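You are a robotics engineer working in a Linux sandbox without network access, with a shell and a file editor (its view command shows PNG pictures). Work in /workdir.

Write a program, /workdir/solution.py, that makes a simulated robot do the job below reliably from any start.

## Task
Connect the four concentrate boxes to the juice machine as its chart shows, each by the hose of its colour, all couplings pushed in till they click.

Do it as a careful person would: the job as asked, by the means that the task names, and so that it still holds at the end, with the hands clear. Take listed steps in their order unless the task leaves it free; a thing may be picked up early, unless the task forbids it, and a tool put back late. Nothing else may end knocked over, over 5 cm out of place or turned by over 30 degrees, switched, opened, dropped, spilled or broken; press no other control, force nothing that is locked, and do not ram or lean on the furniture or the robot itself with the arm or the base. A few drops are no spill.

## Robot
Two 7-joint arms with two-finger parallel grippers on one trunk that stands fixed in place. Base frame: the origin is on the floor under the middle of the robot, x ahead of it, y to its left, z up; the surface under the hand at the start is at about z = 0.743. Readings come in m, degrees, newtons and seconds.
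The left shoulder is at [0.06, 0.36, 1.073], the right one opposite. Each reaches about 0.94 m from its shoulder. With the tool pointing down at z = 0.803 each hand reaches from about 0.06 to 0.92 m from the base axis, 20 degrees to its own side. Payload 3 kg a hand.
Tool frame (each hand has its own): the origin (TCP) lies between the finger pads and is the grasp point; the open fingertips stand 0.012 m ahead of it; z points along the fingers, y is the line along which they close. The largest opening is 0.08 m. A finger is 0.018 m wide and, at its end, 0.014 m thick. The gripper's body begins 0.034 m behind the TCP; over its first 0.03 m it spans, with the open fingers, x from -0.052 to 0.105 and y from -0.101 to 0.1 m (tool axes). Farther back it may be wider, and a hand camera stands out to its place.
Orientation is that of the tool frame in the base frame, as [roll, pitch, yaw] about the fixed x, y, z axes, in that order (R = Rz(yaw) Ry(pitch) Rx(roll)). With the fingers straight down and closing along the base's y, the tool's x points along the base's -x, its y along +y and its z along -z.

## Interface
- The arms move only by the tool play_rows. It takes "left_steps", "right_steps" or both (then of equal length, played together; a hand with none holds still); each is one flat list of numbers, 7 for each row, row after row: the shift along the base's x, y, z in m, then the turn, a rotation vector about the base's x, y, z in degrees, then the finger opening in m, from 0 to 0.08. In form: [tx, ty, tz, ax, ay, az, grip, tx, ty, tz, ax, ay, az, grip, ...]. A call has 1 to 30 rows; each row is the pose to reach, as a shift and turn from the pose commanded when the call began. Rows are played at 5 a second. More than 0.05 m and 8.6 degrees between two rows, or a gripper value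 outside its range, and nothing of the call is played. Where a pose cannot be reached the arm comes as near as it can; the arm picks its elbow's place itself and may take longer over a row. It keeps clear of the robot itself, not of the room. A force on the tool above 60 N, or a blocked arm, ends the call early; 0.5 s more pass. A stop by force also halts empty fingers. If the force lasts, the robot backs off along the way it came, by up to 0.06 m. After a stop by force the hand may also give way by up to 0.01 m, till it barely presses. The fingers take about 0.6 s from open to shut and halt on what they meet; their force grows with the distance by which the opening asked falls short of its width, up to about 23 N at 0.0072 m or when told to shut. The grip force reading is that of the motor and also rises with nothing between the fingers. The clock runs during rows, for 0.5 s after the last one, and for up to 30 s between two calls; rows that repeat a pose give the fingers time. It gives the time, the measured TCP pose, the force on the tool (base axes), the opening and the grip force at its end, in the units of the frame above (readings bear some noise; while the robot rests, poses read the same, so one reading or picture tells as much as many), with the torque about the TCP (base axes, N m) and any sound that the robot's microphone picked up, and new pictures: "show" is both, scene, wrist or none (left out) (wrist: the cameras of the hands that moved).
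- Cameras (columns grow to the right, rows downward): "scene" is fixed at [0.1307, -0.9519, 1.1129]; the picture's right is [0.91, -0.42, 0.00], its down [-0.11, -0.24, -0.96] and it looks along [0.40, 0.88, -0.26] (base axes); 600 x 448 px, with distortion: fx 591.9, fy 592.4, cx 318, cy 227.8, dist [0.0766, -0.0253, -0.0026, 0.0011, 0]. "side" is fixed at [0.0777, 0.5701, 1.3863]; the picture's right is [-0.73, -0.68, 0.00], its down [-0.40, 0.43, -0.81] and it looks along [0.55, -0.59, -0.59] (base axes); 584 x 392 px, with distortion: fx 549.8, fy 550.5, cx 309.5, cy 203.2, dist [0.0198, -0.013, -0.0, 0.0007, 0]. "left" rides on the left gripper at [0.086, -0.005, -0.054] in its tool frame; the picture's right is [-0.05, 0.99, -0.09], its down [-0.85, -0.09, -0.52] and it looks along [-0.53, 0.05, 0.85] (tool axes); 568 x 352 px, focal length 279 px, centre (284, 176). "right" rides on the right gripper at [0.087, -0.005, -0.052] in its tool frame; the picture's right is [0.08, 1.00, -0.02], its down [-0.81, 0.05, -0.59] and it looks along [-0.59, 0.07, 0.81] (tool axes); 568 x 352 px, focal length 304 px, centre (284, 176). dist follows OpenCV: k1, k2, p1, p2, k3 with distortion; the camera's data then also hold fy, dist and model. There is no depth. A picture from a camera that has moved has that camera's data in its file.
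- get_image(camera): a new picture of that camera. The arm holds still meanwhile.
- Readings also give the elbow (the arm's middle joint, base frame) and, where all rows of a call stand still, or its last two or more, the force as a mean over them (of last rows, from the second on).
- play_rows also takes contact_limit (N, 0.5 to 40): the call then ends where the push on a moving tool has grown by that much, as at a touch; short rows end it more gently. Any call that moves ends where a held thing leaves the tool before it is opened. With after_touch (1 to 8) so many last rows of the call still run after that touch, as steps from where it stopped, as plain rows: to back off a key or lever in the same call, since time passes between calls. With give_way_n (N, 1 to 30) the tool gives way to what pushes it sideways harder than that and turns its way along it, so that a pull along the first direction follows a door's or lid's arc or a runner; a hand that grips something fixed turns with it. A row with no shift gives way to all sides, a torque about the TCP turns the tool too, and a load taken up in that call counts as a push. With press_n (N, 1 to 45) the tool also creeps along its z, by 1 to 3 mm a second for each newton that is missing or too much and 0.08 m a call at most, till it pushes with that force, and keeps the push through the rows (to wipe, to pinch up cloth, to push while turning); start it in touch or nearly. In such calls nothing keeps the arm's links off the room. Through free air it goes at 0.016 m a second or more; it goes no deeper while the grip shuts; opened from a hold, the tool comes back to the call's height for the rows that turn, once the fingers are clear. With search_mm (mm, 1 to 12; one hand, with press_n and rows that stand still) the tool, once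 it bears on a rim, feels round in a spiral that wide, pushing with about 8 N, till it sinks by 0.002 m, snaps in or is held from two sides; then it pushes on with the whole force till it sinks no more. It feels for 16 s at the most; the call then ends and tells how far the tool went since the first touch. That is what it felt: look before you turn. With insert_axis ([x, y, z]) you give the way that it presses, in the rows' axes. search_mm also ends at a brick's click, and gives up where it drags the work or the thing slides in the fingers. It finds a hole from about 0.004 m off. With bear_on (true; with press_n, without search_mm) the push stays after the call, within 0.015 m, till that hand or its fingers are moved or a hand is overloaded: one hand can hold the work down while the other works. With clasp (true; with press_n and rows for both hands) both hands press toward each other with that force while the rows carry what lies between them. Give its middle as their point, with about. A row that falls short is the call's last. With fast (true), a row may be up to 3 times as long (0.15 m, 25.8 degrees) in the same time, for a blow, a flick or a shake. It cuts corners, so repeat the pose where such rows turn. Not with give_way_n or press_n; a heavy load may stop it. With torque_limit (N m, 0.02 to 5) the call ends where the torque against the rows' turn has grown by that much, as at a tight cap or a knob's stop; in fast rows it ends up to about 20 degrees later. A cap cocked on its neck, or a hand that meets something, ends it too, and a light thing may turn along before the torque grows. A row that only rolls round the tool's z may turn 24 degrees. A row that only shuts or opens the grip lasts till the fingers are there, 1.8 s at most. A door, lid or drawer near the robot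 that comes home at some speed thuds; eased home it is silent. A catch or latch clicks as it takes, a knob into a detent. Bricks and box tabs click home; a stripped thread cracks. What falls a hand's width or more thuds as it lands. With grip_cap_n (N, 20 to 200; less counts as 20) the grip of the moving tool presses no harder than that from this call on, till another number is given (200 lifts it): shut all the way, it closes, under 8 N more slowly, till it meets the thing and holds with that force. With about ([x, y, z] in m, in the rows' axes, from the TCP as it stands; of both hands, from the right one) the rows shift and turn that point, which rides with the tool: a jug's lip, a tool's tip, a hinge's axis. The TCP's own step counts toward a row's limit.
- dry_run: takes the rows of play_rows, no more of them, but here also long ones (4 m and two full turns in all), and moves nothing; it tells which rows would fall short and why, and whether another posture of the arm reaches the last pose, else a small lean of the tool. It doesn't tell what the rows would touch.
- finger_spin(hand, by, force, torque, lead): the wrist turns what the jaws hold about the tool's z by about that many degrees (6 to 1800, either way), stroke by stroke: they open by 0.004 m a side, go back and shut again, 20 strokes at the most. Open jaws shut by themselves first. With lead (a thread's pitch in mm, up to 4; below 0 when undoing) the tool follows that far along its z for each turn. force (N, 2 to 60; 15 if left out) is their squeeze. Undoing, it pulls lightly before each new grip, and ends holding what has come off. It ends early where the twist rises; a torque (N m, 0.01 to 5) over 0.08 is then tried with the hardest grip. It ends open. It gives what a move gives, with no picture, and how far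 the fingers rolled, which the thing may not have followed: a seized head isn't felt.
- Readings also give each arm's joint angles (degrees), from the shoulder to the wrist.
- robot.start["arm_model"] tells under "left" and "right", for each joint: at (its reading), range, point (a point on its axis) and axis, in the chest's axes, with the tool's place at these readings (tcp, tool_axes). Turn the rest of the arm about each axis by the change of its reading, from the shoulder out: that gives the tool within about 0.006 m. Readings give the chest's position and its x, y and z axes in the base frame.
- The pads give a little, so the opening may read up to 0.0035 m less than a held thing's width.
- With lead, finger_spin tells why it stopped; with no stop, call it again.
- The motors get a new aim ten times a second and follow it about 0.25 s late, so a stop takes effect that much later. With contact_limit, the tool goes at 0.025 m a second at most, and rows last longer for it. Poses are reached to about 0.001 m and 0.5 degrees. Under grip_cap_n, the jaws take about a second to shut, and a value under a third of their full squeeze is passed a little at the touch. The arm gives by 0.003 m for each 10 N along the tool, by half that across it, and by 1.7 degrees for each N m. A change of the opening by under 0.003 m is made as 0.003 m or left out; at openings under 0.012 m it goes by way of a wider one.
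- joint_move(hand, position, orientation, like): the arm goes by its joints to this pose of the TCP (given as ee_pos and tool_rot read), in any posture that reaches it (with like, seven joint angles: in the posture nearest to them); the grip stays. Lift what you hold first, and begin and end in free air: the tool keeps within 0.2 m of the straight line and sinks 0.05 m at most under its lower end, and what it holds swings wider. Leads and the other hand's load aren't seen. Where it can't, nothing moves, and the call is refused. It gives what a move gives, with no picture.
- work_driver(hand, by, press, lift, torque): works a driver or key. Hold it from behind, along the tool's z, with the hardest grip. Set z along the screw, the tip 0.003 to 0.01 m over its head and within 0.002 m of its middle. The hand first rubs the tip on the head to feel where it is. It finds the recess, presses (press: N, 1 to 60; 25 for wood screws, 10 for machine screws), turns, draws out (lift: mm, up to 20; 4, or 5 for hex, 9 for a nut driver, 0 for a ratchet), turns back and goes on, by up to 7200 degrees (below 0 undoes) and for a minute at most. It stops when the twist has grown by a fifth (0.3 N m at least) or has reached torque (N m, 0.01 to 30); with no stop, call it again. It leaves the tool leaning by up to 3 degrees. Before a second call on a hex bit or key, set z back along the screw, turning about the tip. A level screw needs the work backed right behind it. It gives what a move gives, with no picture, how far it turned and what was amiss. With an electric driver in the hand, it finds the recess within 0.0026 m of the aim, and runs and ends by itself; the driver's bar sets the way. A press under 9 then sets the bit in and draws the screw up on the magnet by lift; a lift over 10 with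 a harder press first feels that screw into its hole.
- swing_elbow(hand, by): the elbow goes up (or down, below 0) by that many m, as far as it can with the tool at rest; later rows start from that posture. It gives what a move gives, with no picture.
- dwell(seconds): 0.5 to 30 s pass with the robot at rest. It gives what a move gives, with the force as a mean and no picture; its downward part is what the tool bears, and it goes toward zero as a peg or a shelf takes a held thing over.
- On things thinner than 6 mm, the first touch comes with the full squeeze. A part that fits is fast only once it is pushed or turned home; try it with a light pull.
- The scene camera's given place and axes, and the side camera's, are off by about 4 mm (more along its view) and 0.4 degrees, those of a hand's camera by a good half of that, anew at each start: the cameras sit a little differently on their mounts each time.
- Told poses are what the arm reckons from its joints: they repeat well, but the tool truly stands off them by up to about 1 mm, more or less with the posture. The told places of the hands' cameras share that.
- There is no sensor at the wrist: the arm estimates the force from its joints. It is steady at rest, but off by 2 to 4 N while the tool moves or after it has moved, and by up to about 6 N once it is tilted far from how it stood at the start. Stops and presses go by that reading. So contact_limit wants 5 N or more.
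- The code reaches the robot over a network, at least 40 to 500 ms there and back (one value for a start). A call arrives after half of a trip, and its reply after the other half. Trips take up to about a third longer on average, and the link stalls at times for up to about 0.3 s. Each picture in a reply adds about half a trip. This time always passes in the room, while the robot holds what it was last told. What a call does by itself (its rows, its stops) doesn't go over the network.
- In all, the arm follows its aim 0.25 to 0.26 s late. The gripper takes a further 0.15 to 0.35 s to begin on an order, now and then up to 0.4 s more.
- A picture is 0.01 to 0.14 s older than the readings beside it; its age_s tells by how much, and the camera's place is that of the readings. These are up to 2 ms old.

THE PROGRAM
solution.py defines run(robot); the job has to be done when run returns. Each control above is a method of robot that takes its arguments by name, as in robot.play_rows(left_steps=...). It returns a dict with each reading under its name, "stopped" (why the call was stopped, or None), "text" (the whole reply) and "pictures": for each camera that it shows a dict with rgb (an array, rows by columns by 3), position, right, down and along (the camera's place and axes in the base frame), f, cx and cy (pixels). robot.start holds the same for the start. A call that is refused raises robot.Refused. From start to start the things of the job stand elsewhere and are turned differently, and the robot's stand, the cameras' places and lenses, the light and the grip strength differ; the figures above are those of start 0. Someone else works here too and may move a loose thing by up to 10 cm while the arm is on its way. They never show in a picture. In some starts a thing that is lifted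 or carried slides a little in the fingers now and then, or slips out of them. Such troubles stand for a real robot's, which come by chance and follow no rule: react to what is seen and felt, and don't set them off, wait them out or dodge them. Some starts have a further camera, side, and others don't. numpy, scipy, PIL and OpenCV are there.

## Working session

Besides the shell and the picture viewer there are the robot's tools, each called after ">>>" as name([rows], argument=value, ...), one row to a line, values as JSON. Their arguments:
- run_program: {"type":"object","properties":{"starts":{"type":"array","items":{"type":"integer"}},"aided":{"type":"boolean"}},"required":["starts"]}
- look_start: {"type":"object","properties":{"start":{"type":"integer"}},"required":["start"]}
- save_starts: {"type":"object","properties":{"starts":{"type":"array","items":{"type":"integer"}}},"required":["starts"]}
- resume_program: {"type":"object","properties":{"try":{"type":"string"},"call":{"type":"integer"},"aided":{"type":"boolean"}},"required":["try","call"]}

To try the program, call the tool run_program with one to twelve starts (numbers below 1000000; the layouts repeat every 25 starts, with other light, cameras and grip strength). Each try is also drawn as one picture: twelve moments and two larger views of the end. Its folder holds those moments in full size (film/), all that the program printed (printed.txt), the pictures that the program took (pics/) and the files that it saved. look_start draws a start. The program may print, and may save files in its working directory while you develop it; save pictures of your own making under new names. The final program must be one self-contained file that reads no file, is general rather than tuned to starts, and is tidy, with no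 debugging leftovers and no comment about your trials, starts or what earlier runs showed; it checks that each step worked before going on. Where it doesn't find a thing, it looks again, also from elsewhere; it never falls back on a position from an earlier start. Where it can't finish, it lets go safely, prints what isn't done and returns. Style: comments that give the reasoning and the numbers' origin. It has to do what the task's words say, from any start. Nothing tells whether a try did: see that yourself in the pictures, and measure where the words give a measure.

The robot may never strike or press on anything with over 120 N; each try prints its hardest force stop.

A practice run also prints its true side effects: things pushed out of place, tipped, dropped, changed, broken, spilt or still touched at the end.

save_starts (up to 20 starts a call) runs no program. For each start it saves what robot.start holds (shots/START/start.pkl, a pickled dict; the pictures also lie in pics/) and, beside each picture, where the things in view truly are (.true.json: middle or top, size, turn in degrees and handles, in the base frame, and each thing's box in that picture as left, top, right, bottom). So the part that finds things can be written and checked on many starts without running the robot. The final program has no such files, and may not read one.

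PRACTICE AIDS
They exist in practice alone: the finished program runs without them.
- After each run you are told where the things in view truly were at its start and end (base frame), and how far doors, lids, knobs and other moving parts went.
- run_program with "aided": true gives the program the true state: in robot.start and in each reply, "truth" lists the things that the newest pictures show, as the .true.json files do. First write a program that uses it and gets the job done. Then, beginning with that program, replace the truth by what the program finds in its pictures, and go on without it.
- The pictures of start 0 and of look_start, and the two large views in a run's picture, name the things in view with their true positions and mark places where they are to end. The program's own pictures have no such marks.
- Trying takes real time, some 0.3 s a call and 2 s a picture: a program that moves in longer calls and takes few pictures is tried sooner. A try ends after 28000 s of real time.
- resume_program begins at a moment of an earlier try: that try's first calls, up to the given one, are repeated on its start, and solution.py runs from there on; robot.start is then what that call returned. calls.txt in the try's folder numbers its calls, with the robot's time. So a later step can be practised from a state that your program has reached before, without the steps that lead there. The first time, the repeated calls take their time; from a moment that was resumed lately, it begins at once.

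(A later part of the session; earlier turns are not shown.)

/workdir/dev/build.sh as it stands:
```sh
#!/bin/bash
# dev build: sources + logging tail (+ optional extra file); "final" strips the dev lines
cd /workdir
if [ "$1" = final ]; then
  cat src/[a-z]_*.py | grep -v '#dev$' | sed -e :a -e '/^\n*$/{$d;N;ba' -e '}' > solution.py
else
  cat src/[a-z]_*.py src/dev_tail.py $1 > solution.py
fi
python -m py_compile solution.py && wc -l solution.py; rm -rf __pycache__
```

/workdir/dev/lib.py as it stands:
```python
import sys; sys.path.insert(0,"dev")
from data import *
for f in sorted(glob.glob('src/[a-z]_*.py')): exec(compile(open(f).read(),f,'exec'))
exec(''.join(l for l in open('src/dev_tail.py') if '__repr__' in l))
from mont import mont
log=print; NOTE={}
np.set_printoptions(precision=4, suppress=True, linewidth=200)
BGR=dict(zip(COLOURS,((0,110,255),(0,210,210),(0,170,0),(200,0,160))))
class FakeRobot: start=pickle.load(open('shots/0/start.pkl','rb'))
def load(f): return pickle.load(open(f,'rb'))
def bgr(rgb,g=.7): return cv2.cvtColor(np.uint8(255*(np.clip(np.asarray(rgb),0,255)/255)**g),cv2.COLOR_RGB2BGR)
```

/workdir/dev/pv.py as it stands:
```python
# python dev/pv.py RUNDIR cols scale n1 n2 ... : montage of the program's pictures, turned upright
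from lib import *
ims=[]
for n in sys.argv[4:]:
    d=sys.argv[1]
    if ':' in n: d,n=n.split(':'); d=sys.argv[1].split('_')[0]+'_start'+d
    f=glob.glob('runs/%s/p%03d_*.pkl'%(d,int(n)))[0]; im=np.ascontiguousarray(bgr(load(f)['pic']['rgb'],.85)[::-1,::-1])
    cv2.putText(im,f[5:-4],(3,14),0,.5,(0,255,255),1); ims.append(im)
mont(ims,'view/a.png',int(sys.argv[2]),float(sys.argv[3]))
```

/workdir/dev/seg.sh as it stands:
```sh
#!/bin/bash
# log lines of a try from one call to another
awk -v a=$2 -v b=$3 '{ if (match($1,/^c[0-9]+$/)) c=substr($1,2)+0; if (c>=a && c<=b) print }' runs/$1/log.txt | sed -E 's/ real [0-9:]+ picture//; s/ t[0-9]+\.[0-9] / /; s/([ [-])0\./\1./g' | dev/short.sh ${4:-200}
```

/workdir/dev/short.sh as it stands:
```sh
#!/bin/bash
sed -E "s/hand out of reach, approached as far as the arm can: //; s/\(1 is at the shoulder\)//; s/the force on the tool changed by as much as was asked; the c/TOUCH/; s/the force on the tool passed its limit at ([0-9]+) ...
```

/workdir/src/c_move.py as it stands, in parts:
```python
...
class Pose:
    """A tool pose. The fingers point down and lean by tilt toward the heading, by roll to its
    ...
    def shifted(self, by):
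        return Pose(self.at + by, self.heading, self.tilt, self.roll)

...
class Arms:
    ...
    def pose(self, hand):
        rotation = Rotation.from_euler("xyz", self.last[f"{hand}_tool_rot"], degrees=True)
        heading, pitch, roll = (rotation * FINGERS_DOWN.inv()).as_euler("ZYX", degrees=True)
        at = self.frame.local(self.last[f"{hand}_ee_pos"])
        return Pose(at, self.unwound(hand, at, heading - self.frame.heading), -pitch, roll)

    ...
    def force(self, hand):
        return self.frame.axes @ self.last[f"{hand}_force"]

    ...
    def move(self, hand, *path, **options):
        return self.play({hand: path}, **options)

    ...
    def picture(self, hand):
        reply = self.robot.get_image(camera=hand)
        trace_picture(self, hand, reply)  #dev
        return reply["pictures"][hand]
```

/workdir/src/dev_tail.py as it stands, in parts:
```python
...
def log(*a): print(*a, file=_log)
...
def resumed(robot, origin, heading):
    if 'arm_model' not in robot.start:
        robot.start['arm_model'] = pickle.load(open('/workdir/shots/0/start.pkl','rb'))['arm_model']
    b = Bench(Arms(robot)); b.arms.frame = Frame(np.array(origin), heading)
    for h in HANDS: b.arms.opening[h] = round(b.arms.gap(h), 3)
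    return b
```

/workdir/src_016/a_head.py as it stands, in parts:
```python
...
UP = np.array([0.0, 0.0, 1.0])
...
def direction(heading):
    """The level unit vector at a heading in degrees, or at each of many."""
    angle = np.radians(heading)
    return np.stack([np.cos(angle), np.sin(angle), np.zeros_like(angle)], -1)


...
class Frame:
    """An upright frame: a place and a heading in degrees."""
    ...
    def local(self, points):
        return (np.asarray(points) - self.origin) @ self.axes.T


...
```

```bash
cd /workdir && grep ^X runs/021_start200/log.txt | head -34 | sed 's/[()]//g'
```

```text
X B 0 0 -2.3 6.0, True 14.1 OK [-0.   0.6] 1 29
X A 0 0 -1.4 -1.4 no [0.4 0.8] -0 29
X B 0 0 -1.6 6.4, True 14.4 OK [0.5 0.5] -0 30
X B 0 0 -1.4 6.4, True 14.3 OK [-0.7  1.1] -0 29
X C 0 0 -1.2 -1.2 no [0.4 0.2] 0 29
X B 0 0 -1.3 4.9, True 14.6 OK [-0.2  1. ] -0 30
X A 2 0 -1.1 -1.0 no [2.  0.5] 0 29
X B 0 0 -1.1 6.1, True 14.7 OK [0. 1.] -0 30
X B 2 0 -0.9 8.2, True 14.9 OK [0.  1.5] -1 29
X C 2 0 -0.9 -1.0 no [ 2.4 -0.8] 1 29
X B 0 0 -0.9 5.8, True 15.3 OK [0.5 0.8] -0 31
X A 0 -2 -0.6 -0.6 no [ 0.1 -2.1] 0 29
X B 0 0 -0.6 6.9, True 15.5 OK [-0.3  1.9] -0 28
X B 0 -2 -0.5 9.6, True 15.5 OK [0.1 1.9] -1 29
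X C 0 -2 -0.5 -0.4 no [ 0.2 -2.7] 0 30
X B 0 0 -0.1 7.0, True 15.9 OK [0.2 2.2] 0 28
X A -2 0 -0.1 0.1 no [-2.3  0.4] 0 29
X B 0 0 -0.0 8.6, True 16.1 OK [-0.5  2. ] -1 29
X B -2 0 0.0 8.4, True 16.2 OK [-0.2  2.1] 0 29
X C -2 0 0.2 0.3 no [-2.3 -0.7] 0 30
X B 0 0 0.3 7.6, True 16.4 OK [0.5 2.1] 0 30
X A 0 2 0.8 0.7 no [0.5 2. ] -0 29
X B 0 0 0.5 7.5, True 16.4 OK [-0.2  2.5] -0 29
X B 0 2 0.7 8.1, True 16.6 OK [-0.2  2.7] 0 28
X C 0 2 1.1 1.1 no [0.4 1.9] -0 30
X B 0 0 0.9 12.9, True 17.0 OK [-0.1  2.8] -0 29
X A 3.5 0 1.1 1.2 no [ 4.6 -0.4] -0 29
X B 0 0 1.0 10.0, True 17.2 OK [0.4 2.6] 0 30
X B 3.5 0 1.5 12.2, True 17.4 OK [-0.1  2.7] -0 30
X C 3.5 0 1.4 1.6 no [4.1 0.6] 0 29
X B 0 0 1.8 9.1, True 17.8 OK [0.4 3.1] 0 29
X A -3.5 0 1.6 1.7 no [-3.2 -1.2] 0 30
X B 0 0 1.9 11.9, True 17.9 OK [0.1 3. ] -1 29
X B -3.5 0 2.1 9.9, True 18.3 OK [0.2 3.3] 0 29
```

```bash
cd /workdir && dev/seg.sh 021_start310 9 34 170 | grep -v " l \["; grep -E "^ *(19|29)[ :.]" runs/021_start310/calls.txt | cut -c1-700; grep -n "passed its limit" runs/019*/log.txt | sed -E 's/runs.019_start//; s/.log.txt:[0-9]+://; s/the force on the tool passed its limit at//; s/\(the.*//' | cut -c1-170
```

```text
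 c9 p006_right
boxes .90 h79 .061 .394 -11 | .47 h93 -.015 .299 -12 | .89 h135 .037 .212 -1 | .91 h324 .061 -.236 16 | .92 h102 -.008 -.398 15
plan green z11* n7 > .061 .220 0
plan purple z11 n11 > .063 -.216 2 ; yellow z17 n23 > .084 -.377 2
 c10 r [-.3268 -.5833 .4653] -0 0 -0 F [.3,2.4,.2] g .0802 J -21 -11 82 -20 
 c17 r [-.0973 -.2455 .2498] 16 0 -0 F [-.1,.5,-3.3] g .0038 J -1 0 50 -2 
 c18 r [-.056 -.2337 .1105] 16 42 0 F [-.6,.0,-1.1] g .0038 J 11 4 -27 -10 {cl11} 
 c19 r [-.0395 -.1843 .1148] 3 42 -0 F [-5.8,2.0,-2.4] g .0038 J -6 36 -22 -12 {cl27} OVER124
 c20 r [-.0395 -.1839 .115 ] 2 42 0 F [-6.0,2.6,-2.1] g .0034 J -6 36 -23 -12 {cl21} TOUCH 
 c21 r [-.0539 -.1847 .1168] 2 43 0 F [-.1,1.9,-2.4] g .0038 J -5 35 -25 -11 
 c22 r [-.1204 -.1865 .2491] 2 -0 0 F [-.8,-.1,-1.0] g .0038 J -54 16 52 5 
 c23 r [-.2622 -.2642 .4749] -0 17 0 F [-1.2,.9,-.3] g .0798 J -32 -33 72 42 
 untwist right [-32. -33.6]
 c24 r [-.2622 -.2653 .474 ] -0 17 0 F [-.3,-.2,-.1] g .0798 J 0 -6 62 20 
 c25 p007_left
 c26 p008_right
boxes .90 h79 .061 .393 -11 | .48 h92 -.009 .300 -9 | .88 h137 .050 .215 1 | .92 h323 .068 -.232 11 | .92 h102 -.008 -.398 15
plan purple z8 n8 > .066 -.218 1 ; yellow z17 n23 > .084 -.377 2
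 c27 r [-.0859 -.2434 .2504] 11 -0 -0 F [-.8,-.6,.0] g .0038 J -6 1 52 1 
 c28 r [-.0447 -.2366 .0803] 11 42 -0 F [.9,-.1,.0] g .0038 J 0 3 -30 -1 {cl11} 
 c29 r [-.0359 -.2159 .0794] 7 41 -0 F [-5.3,2.0,.7] g .0038 J -4 13 -26 -1 {cl27} OVER223
 c30 r [-.0366 -.2149 .0784] 5 41 -0 F [1.5,1.3,-2.2] g .0038 J -6 17 -26 0 {cl22} TOUCH 
 c31 r [-.053 -.2161 .0783] 5 41 -0 F [1.0,-.9,-.7] g .0038 J -5 17 -28 0 
 c32 r [-.1193 -.2193 .2496] 5 -0 -0 F [-1.8,-.4,.8] g .0038 J -25 4 50 8 
 c33 r [-.2638 -.2654 .4751] -0 17 0 F [-1.4,.1,.5] g .0798 J -16 -18 65 30 
 c34 p009_left
19 48.2 s play_rows
29 74.5 s play_rows
200  c174 t563.7 l [-0.1261  0.4292  0.0139] -96 5 0 F [0.3, -0.6, 1.0] g 0.0169 J 8 4 16 -94  {'contact_limit': 7}  60 N 
204  c39 t115.5 r [-0.0137 -0.2905  0.0815] -2 42 -0 F [0.5, -0.7, -1.9] g 0.005 J -53 -41 -30 77    60 N 
208  c484 t1392.6 r [-0.0811 -0.2737  0.1   ] -53 0 -0 F [0.1, -1.4, 0.7] g 0.0173 J -5 4 35 57  {'contact_limit': 11}  60 N 
208  c504 t1450.8 r [-0.0813 -0.2737  0.0999] -53 -0 -0 F [0.7, -1.1, 0.9] g 0.0173 J -3 2 35 58  {'contact_limit': 11}  60 N 
213  c491 t1408.9 l [-0.0806  0.3159  0.0993] 48 0 -0 F [-0.5, 1.3, -1.4] g 0.0172 J -10 9 45 57  {'contact_limit': 11}  60 N 
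219  c24 t64.7 r [ 0.1032 -0.4739  0.0806] 81 42 0 F [-1.1, 2.4, -1.3] g 0.004 J 3 39 74 -115  {'contact_limit': 20}  60 N 
219  c43 t116.8 l [-0.0175  0.2022  0.0829] 1 42 -0 F [-1.2, 0.4, 1.1] g 0.0045 J -18 17 -15 8    66 N 
219  c115 t323.1 l [-0.02    0.3827  0.042 ] 1 39 -1 F [-0.9, 0.7, 1.6] g 0.026 J 8 9 -19 -13    60 N 
310  c28 t74.2 r [-0.0355 -0.2134  0.0803] 10 42 0 F [0.9, 0.3, -1.7] g 0.0038 J -8 2 -27 7  {'contact_limit': 26}  60 N 
```

```bash
cd /workdir && cat > dev/exp.py <<'E'
import re
def run(robot):
    b = resumed(robot, [0.6962, 0.0505, 0.7345], 3.0); a = b.arms; h='right'
    seen=set()
    def note():
        s=a.last['stopped'] or ''
        m=re.search(r'limit at (\d+)',s)
        if m and len(seen)<2 and m[1] not in seen: seen.add(m[1]); log('X TEXT',s)
        return ('!'+m[1] if m else 't' if s else '')+'(%.0f,%.0f)'%tuple(a.force(h)[:2])
    for z,op,skew in ((.08,.004,0),(.08,.02,0),(.08,.004,12),(.11,.004,0),(.11,.02,0),(.11,.004,12),(.095,.004,0),(.08,.004,0)):
        a.opening[h]=op; o=[]
        for rep in range(2):
            p=Pose(np.array([-.05,-.236,z]),9+skew,42); a.move(h,p,step=.01)
            a.move(h,p.shifted(.05*direction(9)),contact_limit=10); o.append('T'+note())
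            for k,dy in enumerate((.02,-.02,.02,-.02)):
                q=a.pose(h); a.move(h,q.shifted(dy*direction(99)+.004*direction(9)*(a.force(h)[0]>-14)),step=.015,contact_limit=27); o.append(note())
            a.move(h,a.pose(h).shifted(-.017*direction(9)),step=.006); o.append('B'+note())
        log('X',z,op,skew,' '.join(o))
    a.picture(h)
E
dev/build.sh dev/exp.py
```

```text
1297 solution.py
```

>>> resume_program(try="021_start310", call=28, aided=true)

```text
start 310: the program ran to its end; ended at 240 s after 113 calls; force stops 4, the hardest at 124 N; side effects: none; picture: runs/022_start310/film.png
truly, at the start (base frame, m): orange hose middle [0.609, 0.102, 0.74]; orange coupling middle [0.633, 0.384, 0.744], turned -18.0 degrees; orange coupling middle [0.619, -0.185, 0.744], turned -8.0 degrees; green hose middle [0.459, -0.04, 0.741]; green coupling middle [0.423, 0.242, 0.744], turned 168.0 degrees; green coupling middle [0.512, -0.318, 0.744], turned -170.0 degrees; purple hose middle [0.558, 0.09, 0.74]; purple coupling middle [0.526, 0.363, 0.744], turned -171.0 degrees; purple coupling middle [0.534, -0.193, 0.744], turned 179.0 degrees; yellow hose middle [0.454, 0.053, 0.742]; yellow coupling middle [0.467, 0.337, 0.744], turned 148.0 degrees; yellow coupling middle [0.453, -0.229, 0.745], turned -61.0 degrees; apple concentrate box middle [0.724, 0.262, 0.83], turned -88.0 degrees; pineapple concentrate box middle [0.705, -0.342, 0.83], turned -72.0 degrees; grape concentrate box middle [0.765, -0.178, 0.83], turned -71.0 degrees; orange concentrate box middle [0.738, 0.445, 0.83], turned -98.0 degrees
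truly, at the end (base frame, m): orange hose middle [0.609, 0.102, 0.74]; orange coupling middle [0.633, 0.384, 0.744], turned -18.0 degrees; orange coupling middle [0.619, -0.185, 0.744], turned -8.0 degrees; green hose middle [0.459, -0.04, 0.741]; green coupling middle [0.423, 0.242, 0.744], turned 168.0 degrees; green coupling middle [0.512, -0.318, 0.744], turned -170.0 degrees; purple hose middle [0.558, 0.09, 0.74]; purple coupling middle [0.526, 0.363, 0.744], turned -171.0 degrees; purple coupling middle [0.534, -0.193, 0.744], turned 179.0 degrees; yellow hose middle [0.454, 0.053, 0.742]; yellow coupling middle [0.467, 0.337, 0.744], turned 148.0 degrees; yellow coupling middle [0.453, -0.229, 0.745], turned -61.0 degrees; grape concentrate box middle [0.77, -0.169, 0.83], turned -78.0 degrees; pineapple concentrate box middle [0.706, -0.348, 0.83], turned -70.0 degrees
```

```bash
cd /workdir && grep ^X runs/022*/log.txt
```

```text
X 0.08 0.004 0 Tt(2,1) (-11,-7) (-21,-3) (-20,-2) (-22,-2) B(-0,1) Tt(-1,-0) (-13,-2) (-21,-2) (-20,-2) (-20,-2) B(1,1)
X TEXT stopped in row 1 (right hand): the force on the tool passed its limit at 60 N (the readings are from after the stop); the commanded pose is now the measured one
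X 0.08 0.02 0 Tt(-2,-1) (-13,-2) (-21,-1) (-21,-3) (-23,-3) B(0,2) T!60(1,-0) (-8,-3) (-20,-2) (-24,-4) (-19,-4) B(-0,-1)
X 0.08 0.004 12 Tt(-3,2) (-11,-7) t(-0,1) (-13,-12) t(-5,1) B(0,2) Tt(-1,2) t(-8,-0) (-19,13) (-16,-17) (-19,13) B(-0,5)
X 0.11 0.004 0 Tt(-1,-1) (-15,-7) (-12,9) t(-1,1) (-12,1) B(1,1) T!60(-1,0) (-12,0) (-23,-1) (-21,-5) (-22,-3) B(-0,-1)
X 0.11 0.02 0 Tt(-2,1) (-11,-2) (-22,-3) (-23,-3) (-25,-2) B(-1,1) Tt(-1,1) (-10,-1) (-23,-3) (-22,-4) (-23,-3) B(0,1)
X 0.11 0.004 12 Tt(-2,2) (-11,-7) (-21,1) (-25,-12) (-20,4) B(0,2) Tt(-3,1) t(-7,2) (-17,4) (-17,-13) (-14,5) B(3,-1)
X 0.095 0.004 0 T!60(-1,0) (-14,-10) t(-3,-0) t(-4,-2) (-9,-0) B(0,0) Tt(-0,1) (-13,-7) (-23,-3) (-23,-5) (-25,-2) B(-0,1)
X 0.08 0.004 0 Tt(-1,1) (-12,-3) (-22,-3) (-22,-5) (-21,-4) B(2,0) Tt(-1,-0) (-12,-2) (-22,-2) (-22,-4) (-23,-2) B(2,1)
```

```bash
cd /workdir && cat > dev/exp.py <<'E'
import re
def run(robot):
    b = resumed(robot, [0.6962, 0.0505, 0.7345], 3.0); a = b.arms; h='right'; rng=np.random.default_rng(1)
    def note():
        s=a.last['stopped'] or ''
        m=re.search(r'limit at (\d+)',s)
        return ('!'+m[1] if m else 't' if s else '.')
    x=-.044
    for step,op,skew in ((.005,.004,0),(.0016,.004,0),(.005,.004,10),(.0016,.004,10),(.005,.004,0),(.0028,.004,0),(.005,.04,30)):
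        a.opening[h]=op; o=[]
        a.move(h,Pose(np.array([-.07,-.236,.08]),9+skew,42),step=.01); a.move(h,a.pose(h).shifted(.06*direction(9)),step=.003,contact_limit=8); q=a.pose(h).shifted(-.006*direction(9))
        for rep in range(30):
            p=Pose(q.at+rng.uniform(-.005,.005)*direction(99)+rng.uniform(0,.02)*UP,9+skew+rng.uniform(-2,2),42); a.move(h,p,step=.004); o.append(note().strip('.'))
            a.move(h,p.shifted(.016*direction(9)),step=step,contact_limit=22); o.append(note()+('f' if a.force(h)[0]<-9 else ''))
        log('X',step,op,skew,''.join(o))
E
dev/build.sh dev/exp.py
```

```text
1293 solution.py
```

>>> resume_program(try="021_start310", call=28)

```text
start 310: the program ran to its end; ended at 811 s after 434 calls; force stops 13, the hardest at 65 N; side effects: none; picture: runs/023_start310/film.png
truly, at the start (base frame, m): orange hose middle [0.609, 0.102, 0.74]; orange coupling middle [0.633, 0.384, 0.744], turned -18.0 degrees; orange coupling middle [0.619, -0.185, 0.744], turned -8.0 degrees; green hose middle [0.459, -0.04, 0.741]; green coupling middle [0.423, 0.242, 0.744], turned 168.0 degrees; green coupling middle [0.512, -0.318, 0.744], turned -170.0 degrees; purple hose middle [0.558, 0.09, 0.74]; purple coupling middle [0.526, 0.363, 0.744], turned -171.0 degrees; purple coupling middle [0.534, -0.193, 0.744], turned 179.0 degrees; yellow hose middle [0.454, 0.053, 0.742]; yellow coupling middle [0.467, 0.337, 0.744], turned 148.0 degrees; yellow coupling middle [0.453, -0.229, 0.745], turned -61.0 degrees; apple concentrate box middle [0.724, 0.262, 0.83], turned -88.0 degrees; pineapple concentrate box middle [0.705, -0.342, 0.83], turned -72.0 degrees; grape concentrate box middle [0.765, -0.178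, 0.83], turned -71.0 degrees; orange concentrate box middle [0.738, 0.445, 0.83], turned -98.0 degrees
truly, at the end (base frame, m): orange hose middle [0.609, 0.102, 0.74]; orange coupling middle [0.633, 0.384, 0.744], turned -18.0 degrees; orange coupling middle [0.619, -0.185, 0.744], turned -8.0 degrees; green hose middle [0.459, -0.04, 0.741]; green coupling middle [0.423, 0.242, 0.744], turned 168.0 degrees; green coupling middle [0.512, -0.318, 0.744], turned -170.0 degrees; purple hose middle [0.558, 0.09, 0.74]; purple coupling middle [0.526, 0.363, 0.744], turned -171.0 degrees; purple coupling middle [0.534, -0.193, 0.744], turned 179.0 degrees; yellow hose middle [0.454, 0.053, 0.742]; yellow coupling middle [0.467, 0.337, 0.744], turned 148.0 degrees; yellow coupling middle [0.453, -0.229, 0.745], turned -61.0 degrees; grape concentrate box middle [0.774, -0.175, 0.83], turned -74.0 degrees; pineapple concentrate box middle [0.708, -0.352, 0.83], turned -66.0 degrees
```

```bash
cd /workdir && grep ^X runs/023*/log.txt; dev/seg.sh 023_start310 70 76 120
```

```text
X 0.005 0.004 0 tttttttttttt!60tttt!60t!60!60ttttttttt
X 0.0016 0.004 0 tttttttttttttttttttttt!60ttttttt
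X 0.005 0.004 10 tttttttttttttttttttttt!60tttttt!60
X 0.0016 0.004 10 tttttttttttttttttttttttttttttt
X 0.005 0.004 0 ttttttttttt!60tttttttttttttt!60t!60t
X 0.0028 0.004 0 ttttttttttt!65tt!60ttttttttttttttt
X 0.005 0.04 30 ..............................
 c70 r [-.0313 -.2353 .0923] 9 42 0 F [-.5,1.3,-1.4] g .0038 J -2 6 -26 0 {cl22} TOUCH 
 c71 r [-.0382 -.2292 .0925] 9 42 -0 F [-1.2,-.3,-.3] g .0038 J -3 7 -27 0 
 c72 r [-.0328 -.2273 .0932] 9 42 -0 F [-4.5,-1.0,.8] g .0038 J -3 7 -26 0 {cl22} TOUCH 
 c73 r [-.0383 -.2277 .0914] 9 42 1 F [-.6,.3,-2.1] g .0038 J -2 5 -28 0 
 c74 r [-.0323 -.2274 .0917] 10 41 0 F [.1,.4,-3.2] g .0038 J -2 5 -26 0 {cl22} TOUCH 
 c75 r [-.0374 -.2325 .0914] 8 42 -0 F [-.3,-1.4,-.3] g .0038 J -4 9 -28 0 
 c76 r [-.0324 -.2316 .0906] 8 42 -0 F [-2.7,-1.2,-.9] g .0038 J -4 8 -27 0 {cl22} TOUCH 
```

```bash
cd /workdir && dev/seg.sh 022_start310 1 7 110; dev/seg.sh 022_start310 36 42 110; dev/seg.sh 023_start310 373 378 110; dev/seg.sh 019_start204 36 39 110;  dev/seg.sh 019_start219 39 43 110; python dev/pv.py 022_start310 1 1 1
```

```text
 c1 r [-.0499 -.236 .0801] 9 42 -0 F [.7,.3,-1.2] g .0038 J -1 7 -30 -1 
 c2 r [-.0317 -.2329 .0809] 9 42 -0 F [1.8,.7,-2.7] g .0038 J -1 7 -28 -1 {cl10} TOUCH 
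 c3 r [-.0349 -.217 .0811] 9 42 -0 F [-10.9,-7.6,3.6] g .0027 J -2 10 -27 -1 MISS .006 {cl27} 
 c4 r [-.0317 -.2323 .0772] 9 41 -0 F [-20.4,-4.2,-1.7] g .0034 J -1 7 -27 -1 MISS .007 {cl27} 
 c5 r [-.0355 -.2128 .0774] 9 41 -0 F [-20.2,-3.5,-.4] g .0034 J -2 10 -27 -1 {cl27} 
 c6 r [-.0318 -.2319 .0777] 9 41 -0 F [-22.1,-3.1,-.9] g .0034 J -1 7 -27 -1 {cl27} 
 c7 r [-.0405 -.234 .0794] 9 42 -0 F [-.5,1.3,.3] g .0038 J -1 7 -29 -1 MISS .008 
 c36 r [-.05 -.2352 .0795] 21 42 0 F [-.7,1.8,-3.0] g .0034 J 6 -11 -29 -2 
 c37 r [-.0326 -.2334 .0802] 21 42 -0 F [-1.5,1.5,.2] g .0034 J 6 -11 -27 -2 {cl10} TOUCH 
 c38 r [-.0346 -.2262 .081 ] 21 42 -0 F [-7.6,-.6,3.0] g .003 J 5 -9 -27 -2 {cl27} TOUCH 
 c39 r [-.0317 -.2375 .0812] 21 42 -1 F [-19.4,11.7,2.5] g .0019 J 6 -11 -27 -2 MISS .009 {cl27} 
 c40 r [-.0317 -.2354 .081 ] 20 42 -1 F [-15.0,-17.6,3.3] g .0049 J 5 -9 -27 -2 MISS .018 {cl27} 
 c41 r [-.0311 -.2377 .0812] 21 42 -0 F [-20.0,12.3,2.8] g .0019 J 6 -12 -27 -2 MISS .018 {cl27} 
 c42 r [-.0414 -.2448 .0798] 21 42 -0 F [-.6,4.7,.4] g .0034 J 6 -12 -28 -2 MISS .008 
X .08 .004 12 Tt(-3,2) (-11,-7) t(-0,1) (-13,-12) t(-5,1) B(0,2) Tt(-1,2) t(-8,-0) (-19,13) (-16,-17) (-19,13)
 c373 r [-.0692 -.2361 .0795] 38 42 -1 F [-3.3,4.9,1.0] g .0395 J 13 -41 -27 1 
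 c374 r [-.062 -.2359 .0785] 38 42 -0 F [.7,.6,-2.0] g .0395 J 15 -43 -25 2 {cl8} TOUCH 
 c375 r [-.0691 -.2325 .0964] 40 42 0 F [.0,-.1,-.3] g .0395 J 18 -48 -23 4 
 c376 r [-.0532 -.2295 .096 ] 40 42 0 F [2.3,-.5,-2.3] g .0395 J 21 -49 -20 5 {cl22} 
 c377 r [-.0678 -.2355 .0936] 39 42 0 F [.5,.2,.7] g .0395 J 18 -47 -23 4 
 c378 r [-.0525 -.2325 .093 ] 39 42 -0 F [.9,1.2,.9] g .0395 J 19 -47 -21 4 {cl22} 
 c36 r [-.0558 -.2315 .0798] -18 42 -0 F [.5,1.6,-1.7] g .005 J -57 -49 -11 104 {cl24} TOUCH 
 c37 r [-.0171 -.2873 .0787] -2 42 0 F [-9.1,-1.0,-1.0] g .005 J -54 -43 -30 80 MISS .004 {cl26} 
 c38 r [-.0133 -.2896 .0805] -1 42 -1 F [-11.3,-1.5,-1.2] g .005 J -54 -43 -30 80 {cl19} 
 c39 r [-.0137 -.2905 .0815] -2 42 -0 F [.5,-.7,-1.9] g .005 J -53 -41 -30 77 OVER60 
 c39 l [-.0912 .2096 .251 ] -2 0 -0 F [.1,-.1,.0] g .0045 J -19 8 57 6 
 c39 r [-.3025 -.5138 .4549] 0 -0 -0 F [-.5,.1,-.3] g .0798 J -14 -8 81 -17 
 c40 l [-.0479 .2075 .0789] -2 42 0 F [-.6,1.1,.5] g .0045 J -13 13 -20 6 {cl11} 
 c41 l [-.0198 .2021 .0797] 0 42 1 F [-12.1,.9,.0] g .0043 J -18 17 -15 8 {cl27} 
 c42 l [-.0171 .2016 .0793] 1 42 -0 F [-14.9,1.5,.3] g .0043 J -17 17 -14 8 {cl16} 
 c43 l [-.0175 .2022 .0829] 1 42 -0 F [-1.2,.4,1.1] g .0045 J -18 17 -15 8 OVER66 
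```

View /workdir/runs/023_start310/film.png

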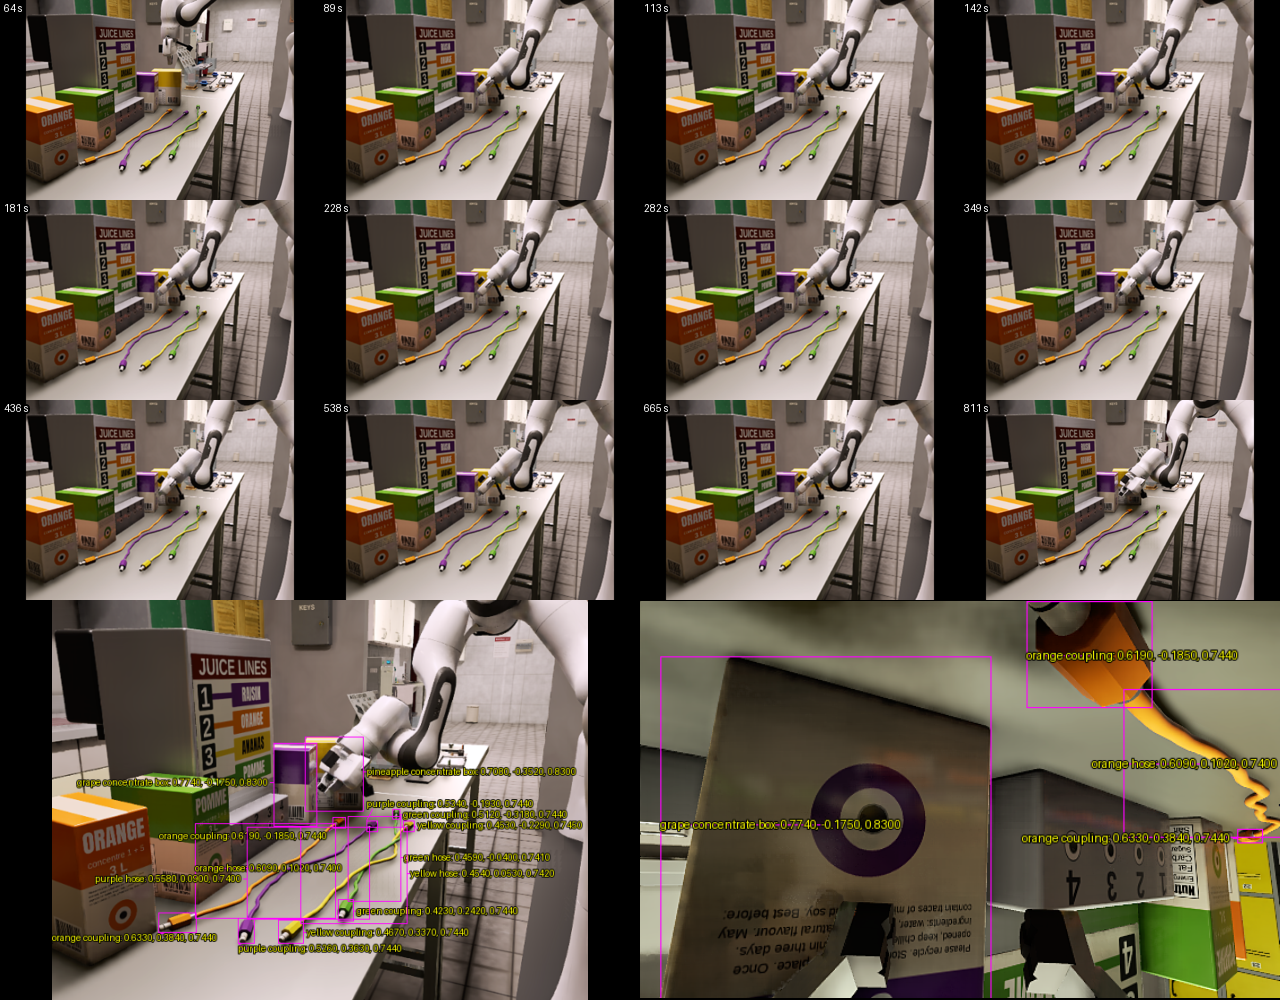

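```bash
cd /workdir && cat > dev/exp.py <<'E'
import re
def run(robot):
    b = resumed(robot, [0.6962, 0.0505, 0.7345], 3.0); a = b.arms; h='right'
    def note():
        s=a.last['stopped'] or ''
        m=re.search(r'limit at (\d+)',s)
        return ('!'+m[1] if m else 't' if s else '')+'(%.0f,%.0f)'%tuple(Frame(np.zeros(3),9).local(a.force(h))[:2])
    for z,tilt,op,skew in ((.08,42,.004,0),(.08,42,.004,-3),(.08,42,.004,-6),(.08,42,.004,-12),(.08,42,.04,-4),(.08,42,.04,-14),(.08,42,.08,-20),(.08,42,.04,8),(.178,25,.004,0),(.178,25,.004,-8),(.178,25,.004,-20),(.178,25,.004,30),(.172,8,.004,30),(.172,8,.004,0),(.172,8,.004,-20)):
        a.opening[h]=op; o=[]
        p=Pose(np.array([-.065,-.24,z])+np.sign(skew)*(op/2+.012)*direction(99+skew),9+skew,tilt); a.move(h,p,step=.01)
        a.move(h,p.shifted(.06*direction(9)),step=.003,contact_limit=8); o.append('T'+note()); q=a.pose(h).shifted((.005 if z<.1 else .003)*direction(9))
        a.move(h,q,step=.001); o.append(note())
        for k,dy in enumerate((.003,-.003,.003,-.003)):
            a.move(h,a.pose(h).shifted(dy*direction(99)*(1 if k else .5)),step=.001,hold=10); o.append(note())
        a.move(h,a.pose(h).shifted(-.03*direction(9)),step=.006); o.append('B'+note())
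        log('X',z,tilt,op,skew,' '.join(o))
E
dev/build.sh dev/exp.py
```

```text
1294 solution.py
```

>>> resume_program(try="021_start310", call=28)

```text
start 310: the program ran to its end; ended at 396 s after 120 calls; force stops 1, the hardest at 60 N; side effects: none; picture: runs/024_start310/film.png
truly, at the start (base frame, m): orange hose middle [0.609, 0.102, 0.74]; orange coupling middle [0.633, 0.384, 0.744], turned -18.0 degrees; orange coupling middle [0.619, -0.185, 0.744], turned -8.0 degrees; green hose middle [0.459, -0.04, 0.741]; green coupling middle [0.423, 0.242, 0.744], turned 168.0 degrees; green coupling middle [0.512, -0.318, 0.744], turned -170.0 degrees; purple hose middle [0.558, 0.09, 0.74]; purple coupling middle [0.526, 0.363, 0.744], turned -171.0 degrees; purple coupling middle [0.534, -0.193, 0.744], turned 179.0 degrees; yellow hose middle [0.454, 0.053, 0.742]; yellow coupling middle [0.467, 0.337, 0.744], turned 148.0 degrees; yellow coupling middle [0.453, -0.229, 0.745], turned -61.0 degrees; apple concentrate box middle [0.724, 0.262, 0.83], turned -88.0 degrees; pineapple concentrate box middle [0.705, -0.342, 0.83], turned -72.0 degrees; grape concentrate box middle [0.765, -0.178, 0.83], turned -71.0 degrees; orange concentrate box middle [0.738, 0.445, 0.83], turned -98.0 degrees
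truly, at the end (base frame, m): orange hose middle [0.609, 0.102, 0.74]; orange coupling middle [0.633, 0.384, 0.744], turned -18.0 degrees; orange coupling middle [0.619, -0.185, 0.744], turned -8.0 degrees; green hose middle [0.459, -0.04, 0.741]; green coupling middle [0.423, 0.242, 0.744], turned 168.0 degrees; green coupling middle [0.512, -0.318, 0.744], turned -170.0 degrees; purple hose middle [0.558, 0.09, 0.74]; purple coupling middle [0.526, 0.363, 0.744], turned -171.0 degrees; purple coupling middle [0.534, -0.193, 0.744], turned 179.0 degrees; yellow hose middle [0.454, 0.053, 0.742]; yellow coupling middle [0.467, 0.337, 0.744], turned 148.0 degrees; yellow coupling middle [0.453, -0.229, 0.745], turned -61.0 degrees; grape concentrate box middle [0.773, -0.173, 0.83], turned -75.0 degrees; pineapple concentrate box middle [0.711, -0.357, 0.83], turned -66.0 degrees
```

```bash
cd /workdir && grep ^X runs/024*/log.txt
```

```text
X 0.08 42 0.004 0 Tt(2,0) (-14,-1) (-13,-3) (-14,0) (-13,-3) (-14,2) B(-1,-1)
X 0.08 42 0.004 -3 Tt(-2,1) (-2,1) (-1,-0) (-1,4) (-1,-1) (-2,4) B(0,2)
X 0.08 42 0.004 -6 Tt(-0,2) (-15,3) (-15,1) (-16,4) (-15,1) (-16,3) B(1,0)
X 0.08 42 0.004 -12 Tt(0,-1) (-14,-1) (-13,-3) (-15,1) (-13,-3) (-15,2) B(-1,-1)
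X 0.08 42 0.04 -4 Tt(-0,2) (-3,5) (-1,4) (-1,8) (-1,3) (-1,8) B(0,2)
X 0.08 42 0.04 -14 Tt(-1,-0) (-15,-1) (-15,-3) (-13,3) (-15,-2) (-13,3) B(-1,1)
X 0.08 42 0.08 -20 Tt(-2,2) (-4,6) (-2,3) (-1,8) (-3,3) (-1,9) B(0,1)
X 0.08 42 0.04 8 T!60(-0,-1) (-12,-1) (-14,-4) (-13,1) (-13,-3) (-12,1) B(1,-1)
X 0.178 25 0.004 0 Tt(-3,0) (-12,-1) (-11,-2) (-12,1) (-11,-2) (-12,1) B(-1,1)
X 0.178 25 0.004 -8 Tt(1,1) (-9,0) (-9,-1) (-10,2) (-9,-1) (-10,2) B(1,-1)
X 0.178 25 0.004 -20 Tt(-1,1) (-11,2) (-10,0) (-12,3) (-10,0) (-12,3) B(1,0)
X 0.178 25 0.004 30 Tt(-2,-2) (-10,-3) (-13,-5) (-11,-0) (-12,-5) (-10,1) B(-0,-1)
X 0.172 8 0.004 30 Tt(-0,-0) (-10,-2) (-10,-3) (-12,1) (-10,-3) (-12,2) B(-1,-1)
X 0.172 8 0.004 0 Tt(-0,-0) (-10,-2) (-9,-4) (-11,0) (-10,-4) (-11,1) B(-0,1)
X 0.172 8 0.004 -20 Tt(-2,-1) (-12,-1) (-10,-4) (-12,1) (-12,-3) (-12,1) B(1,-0)
```

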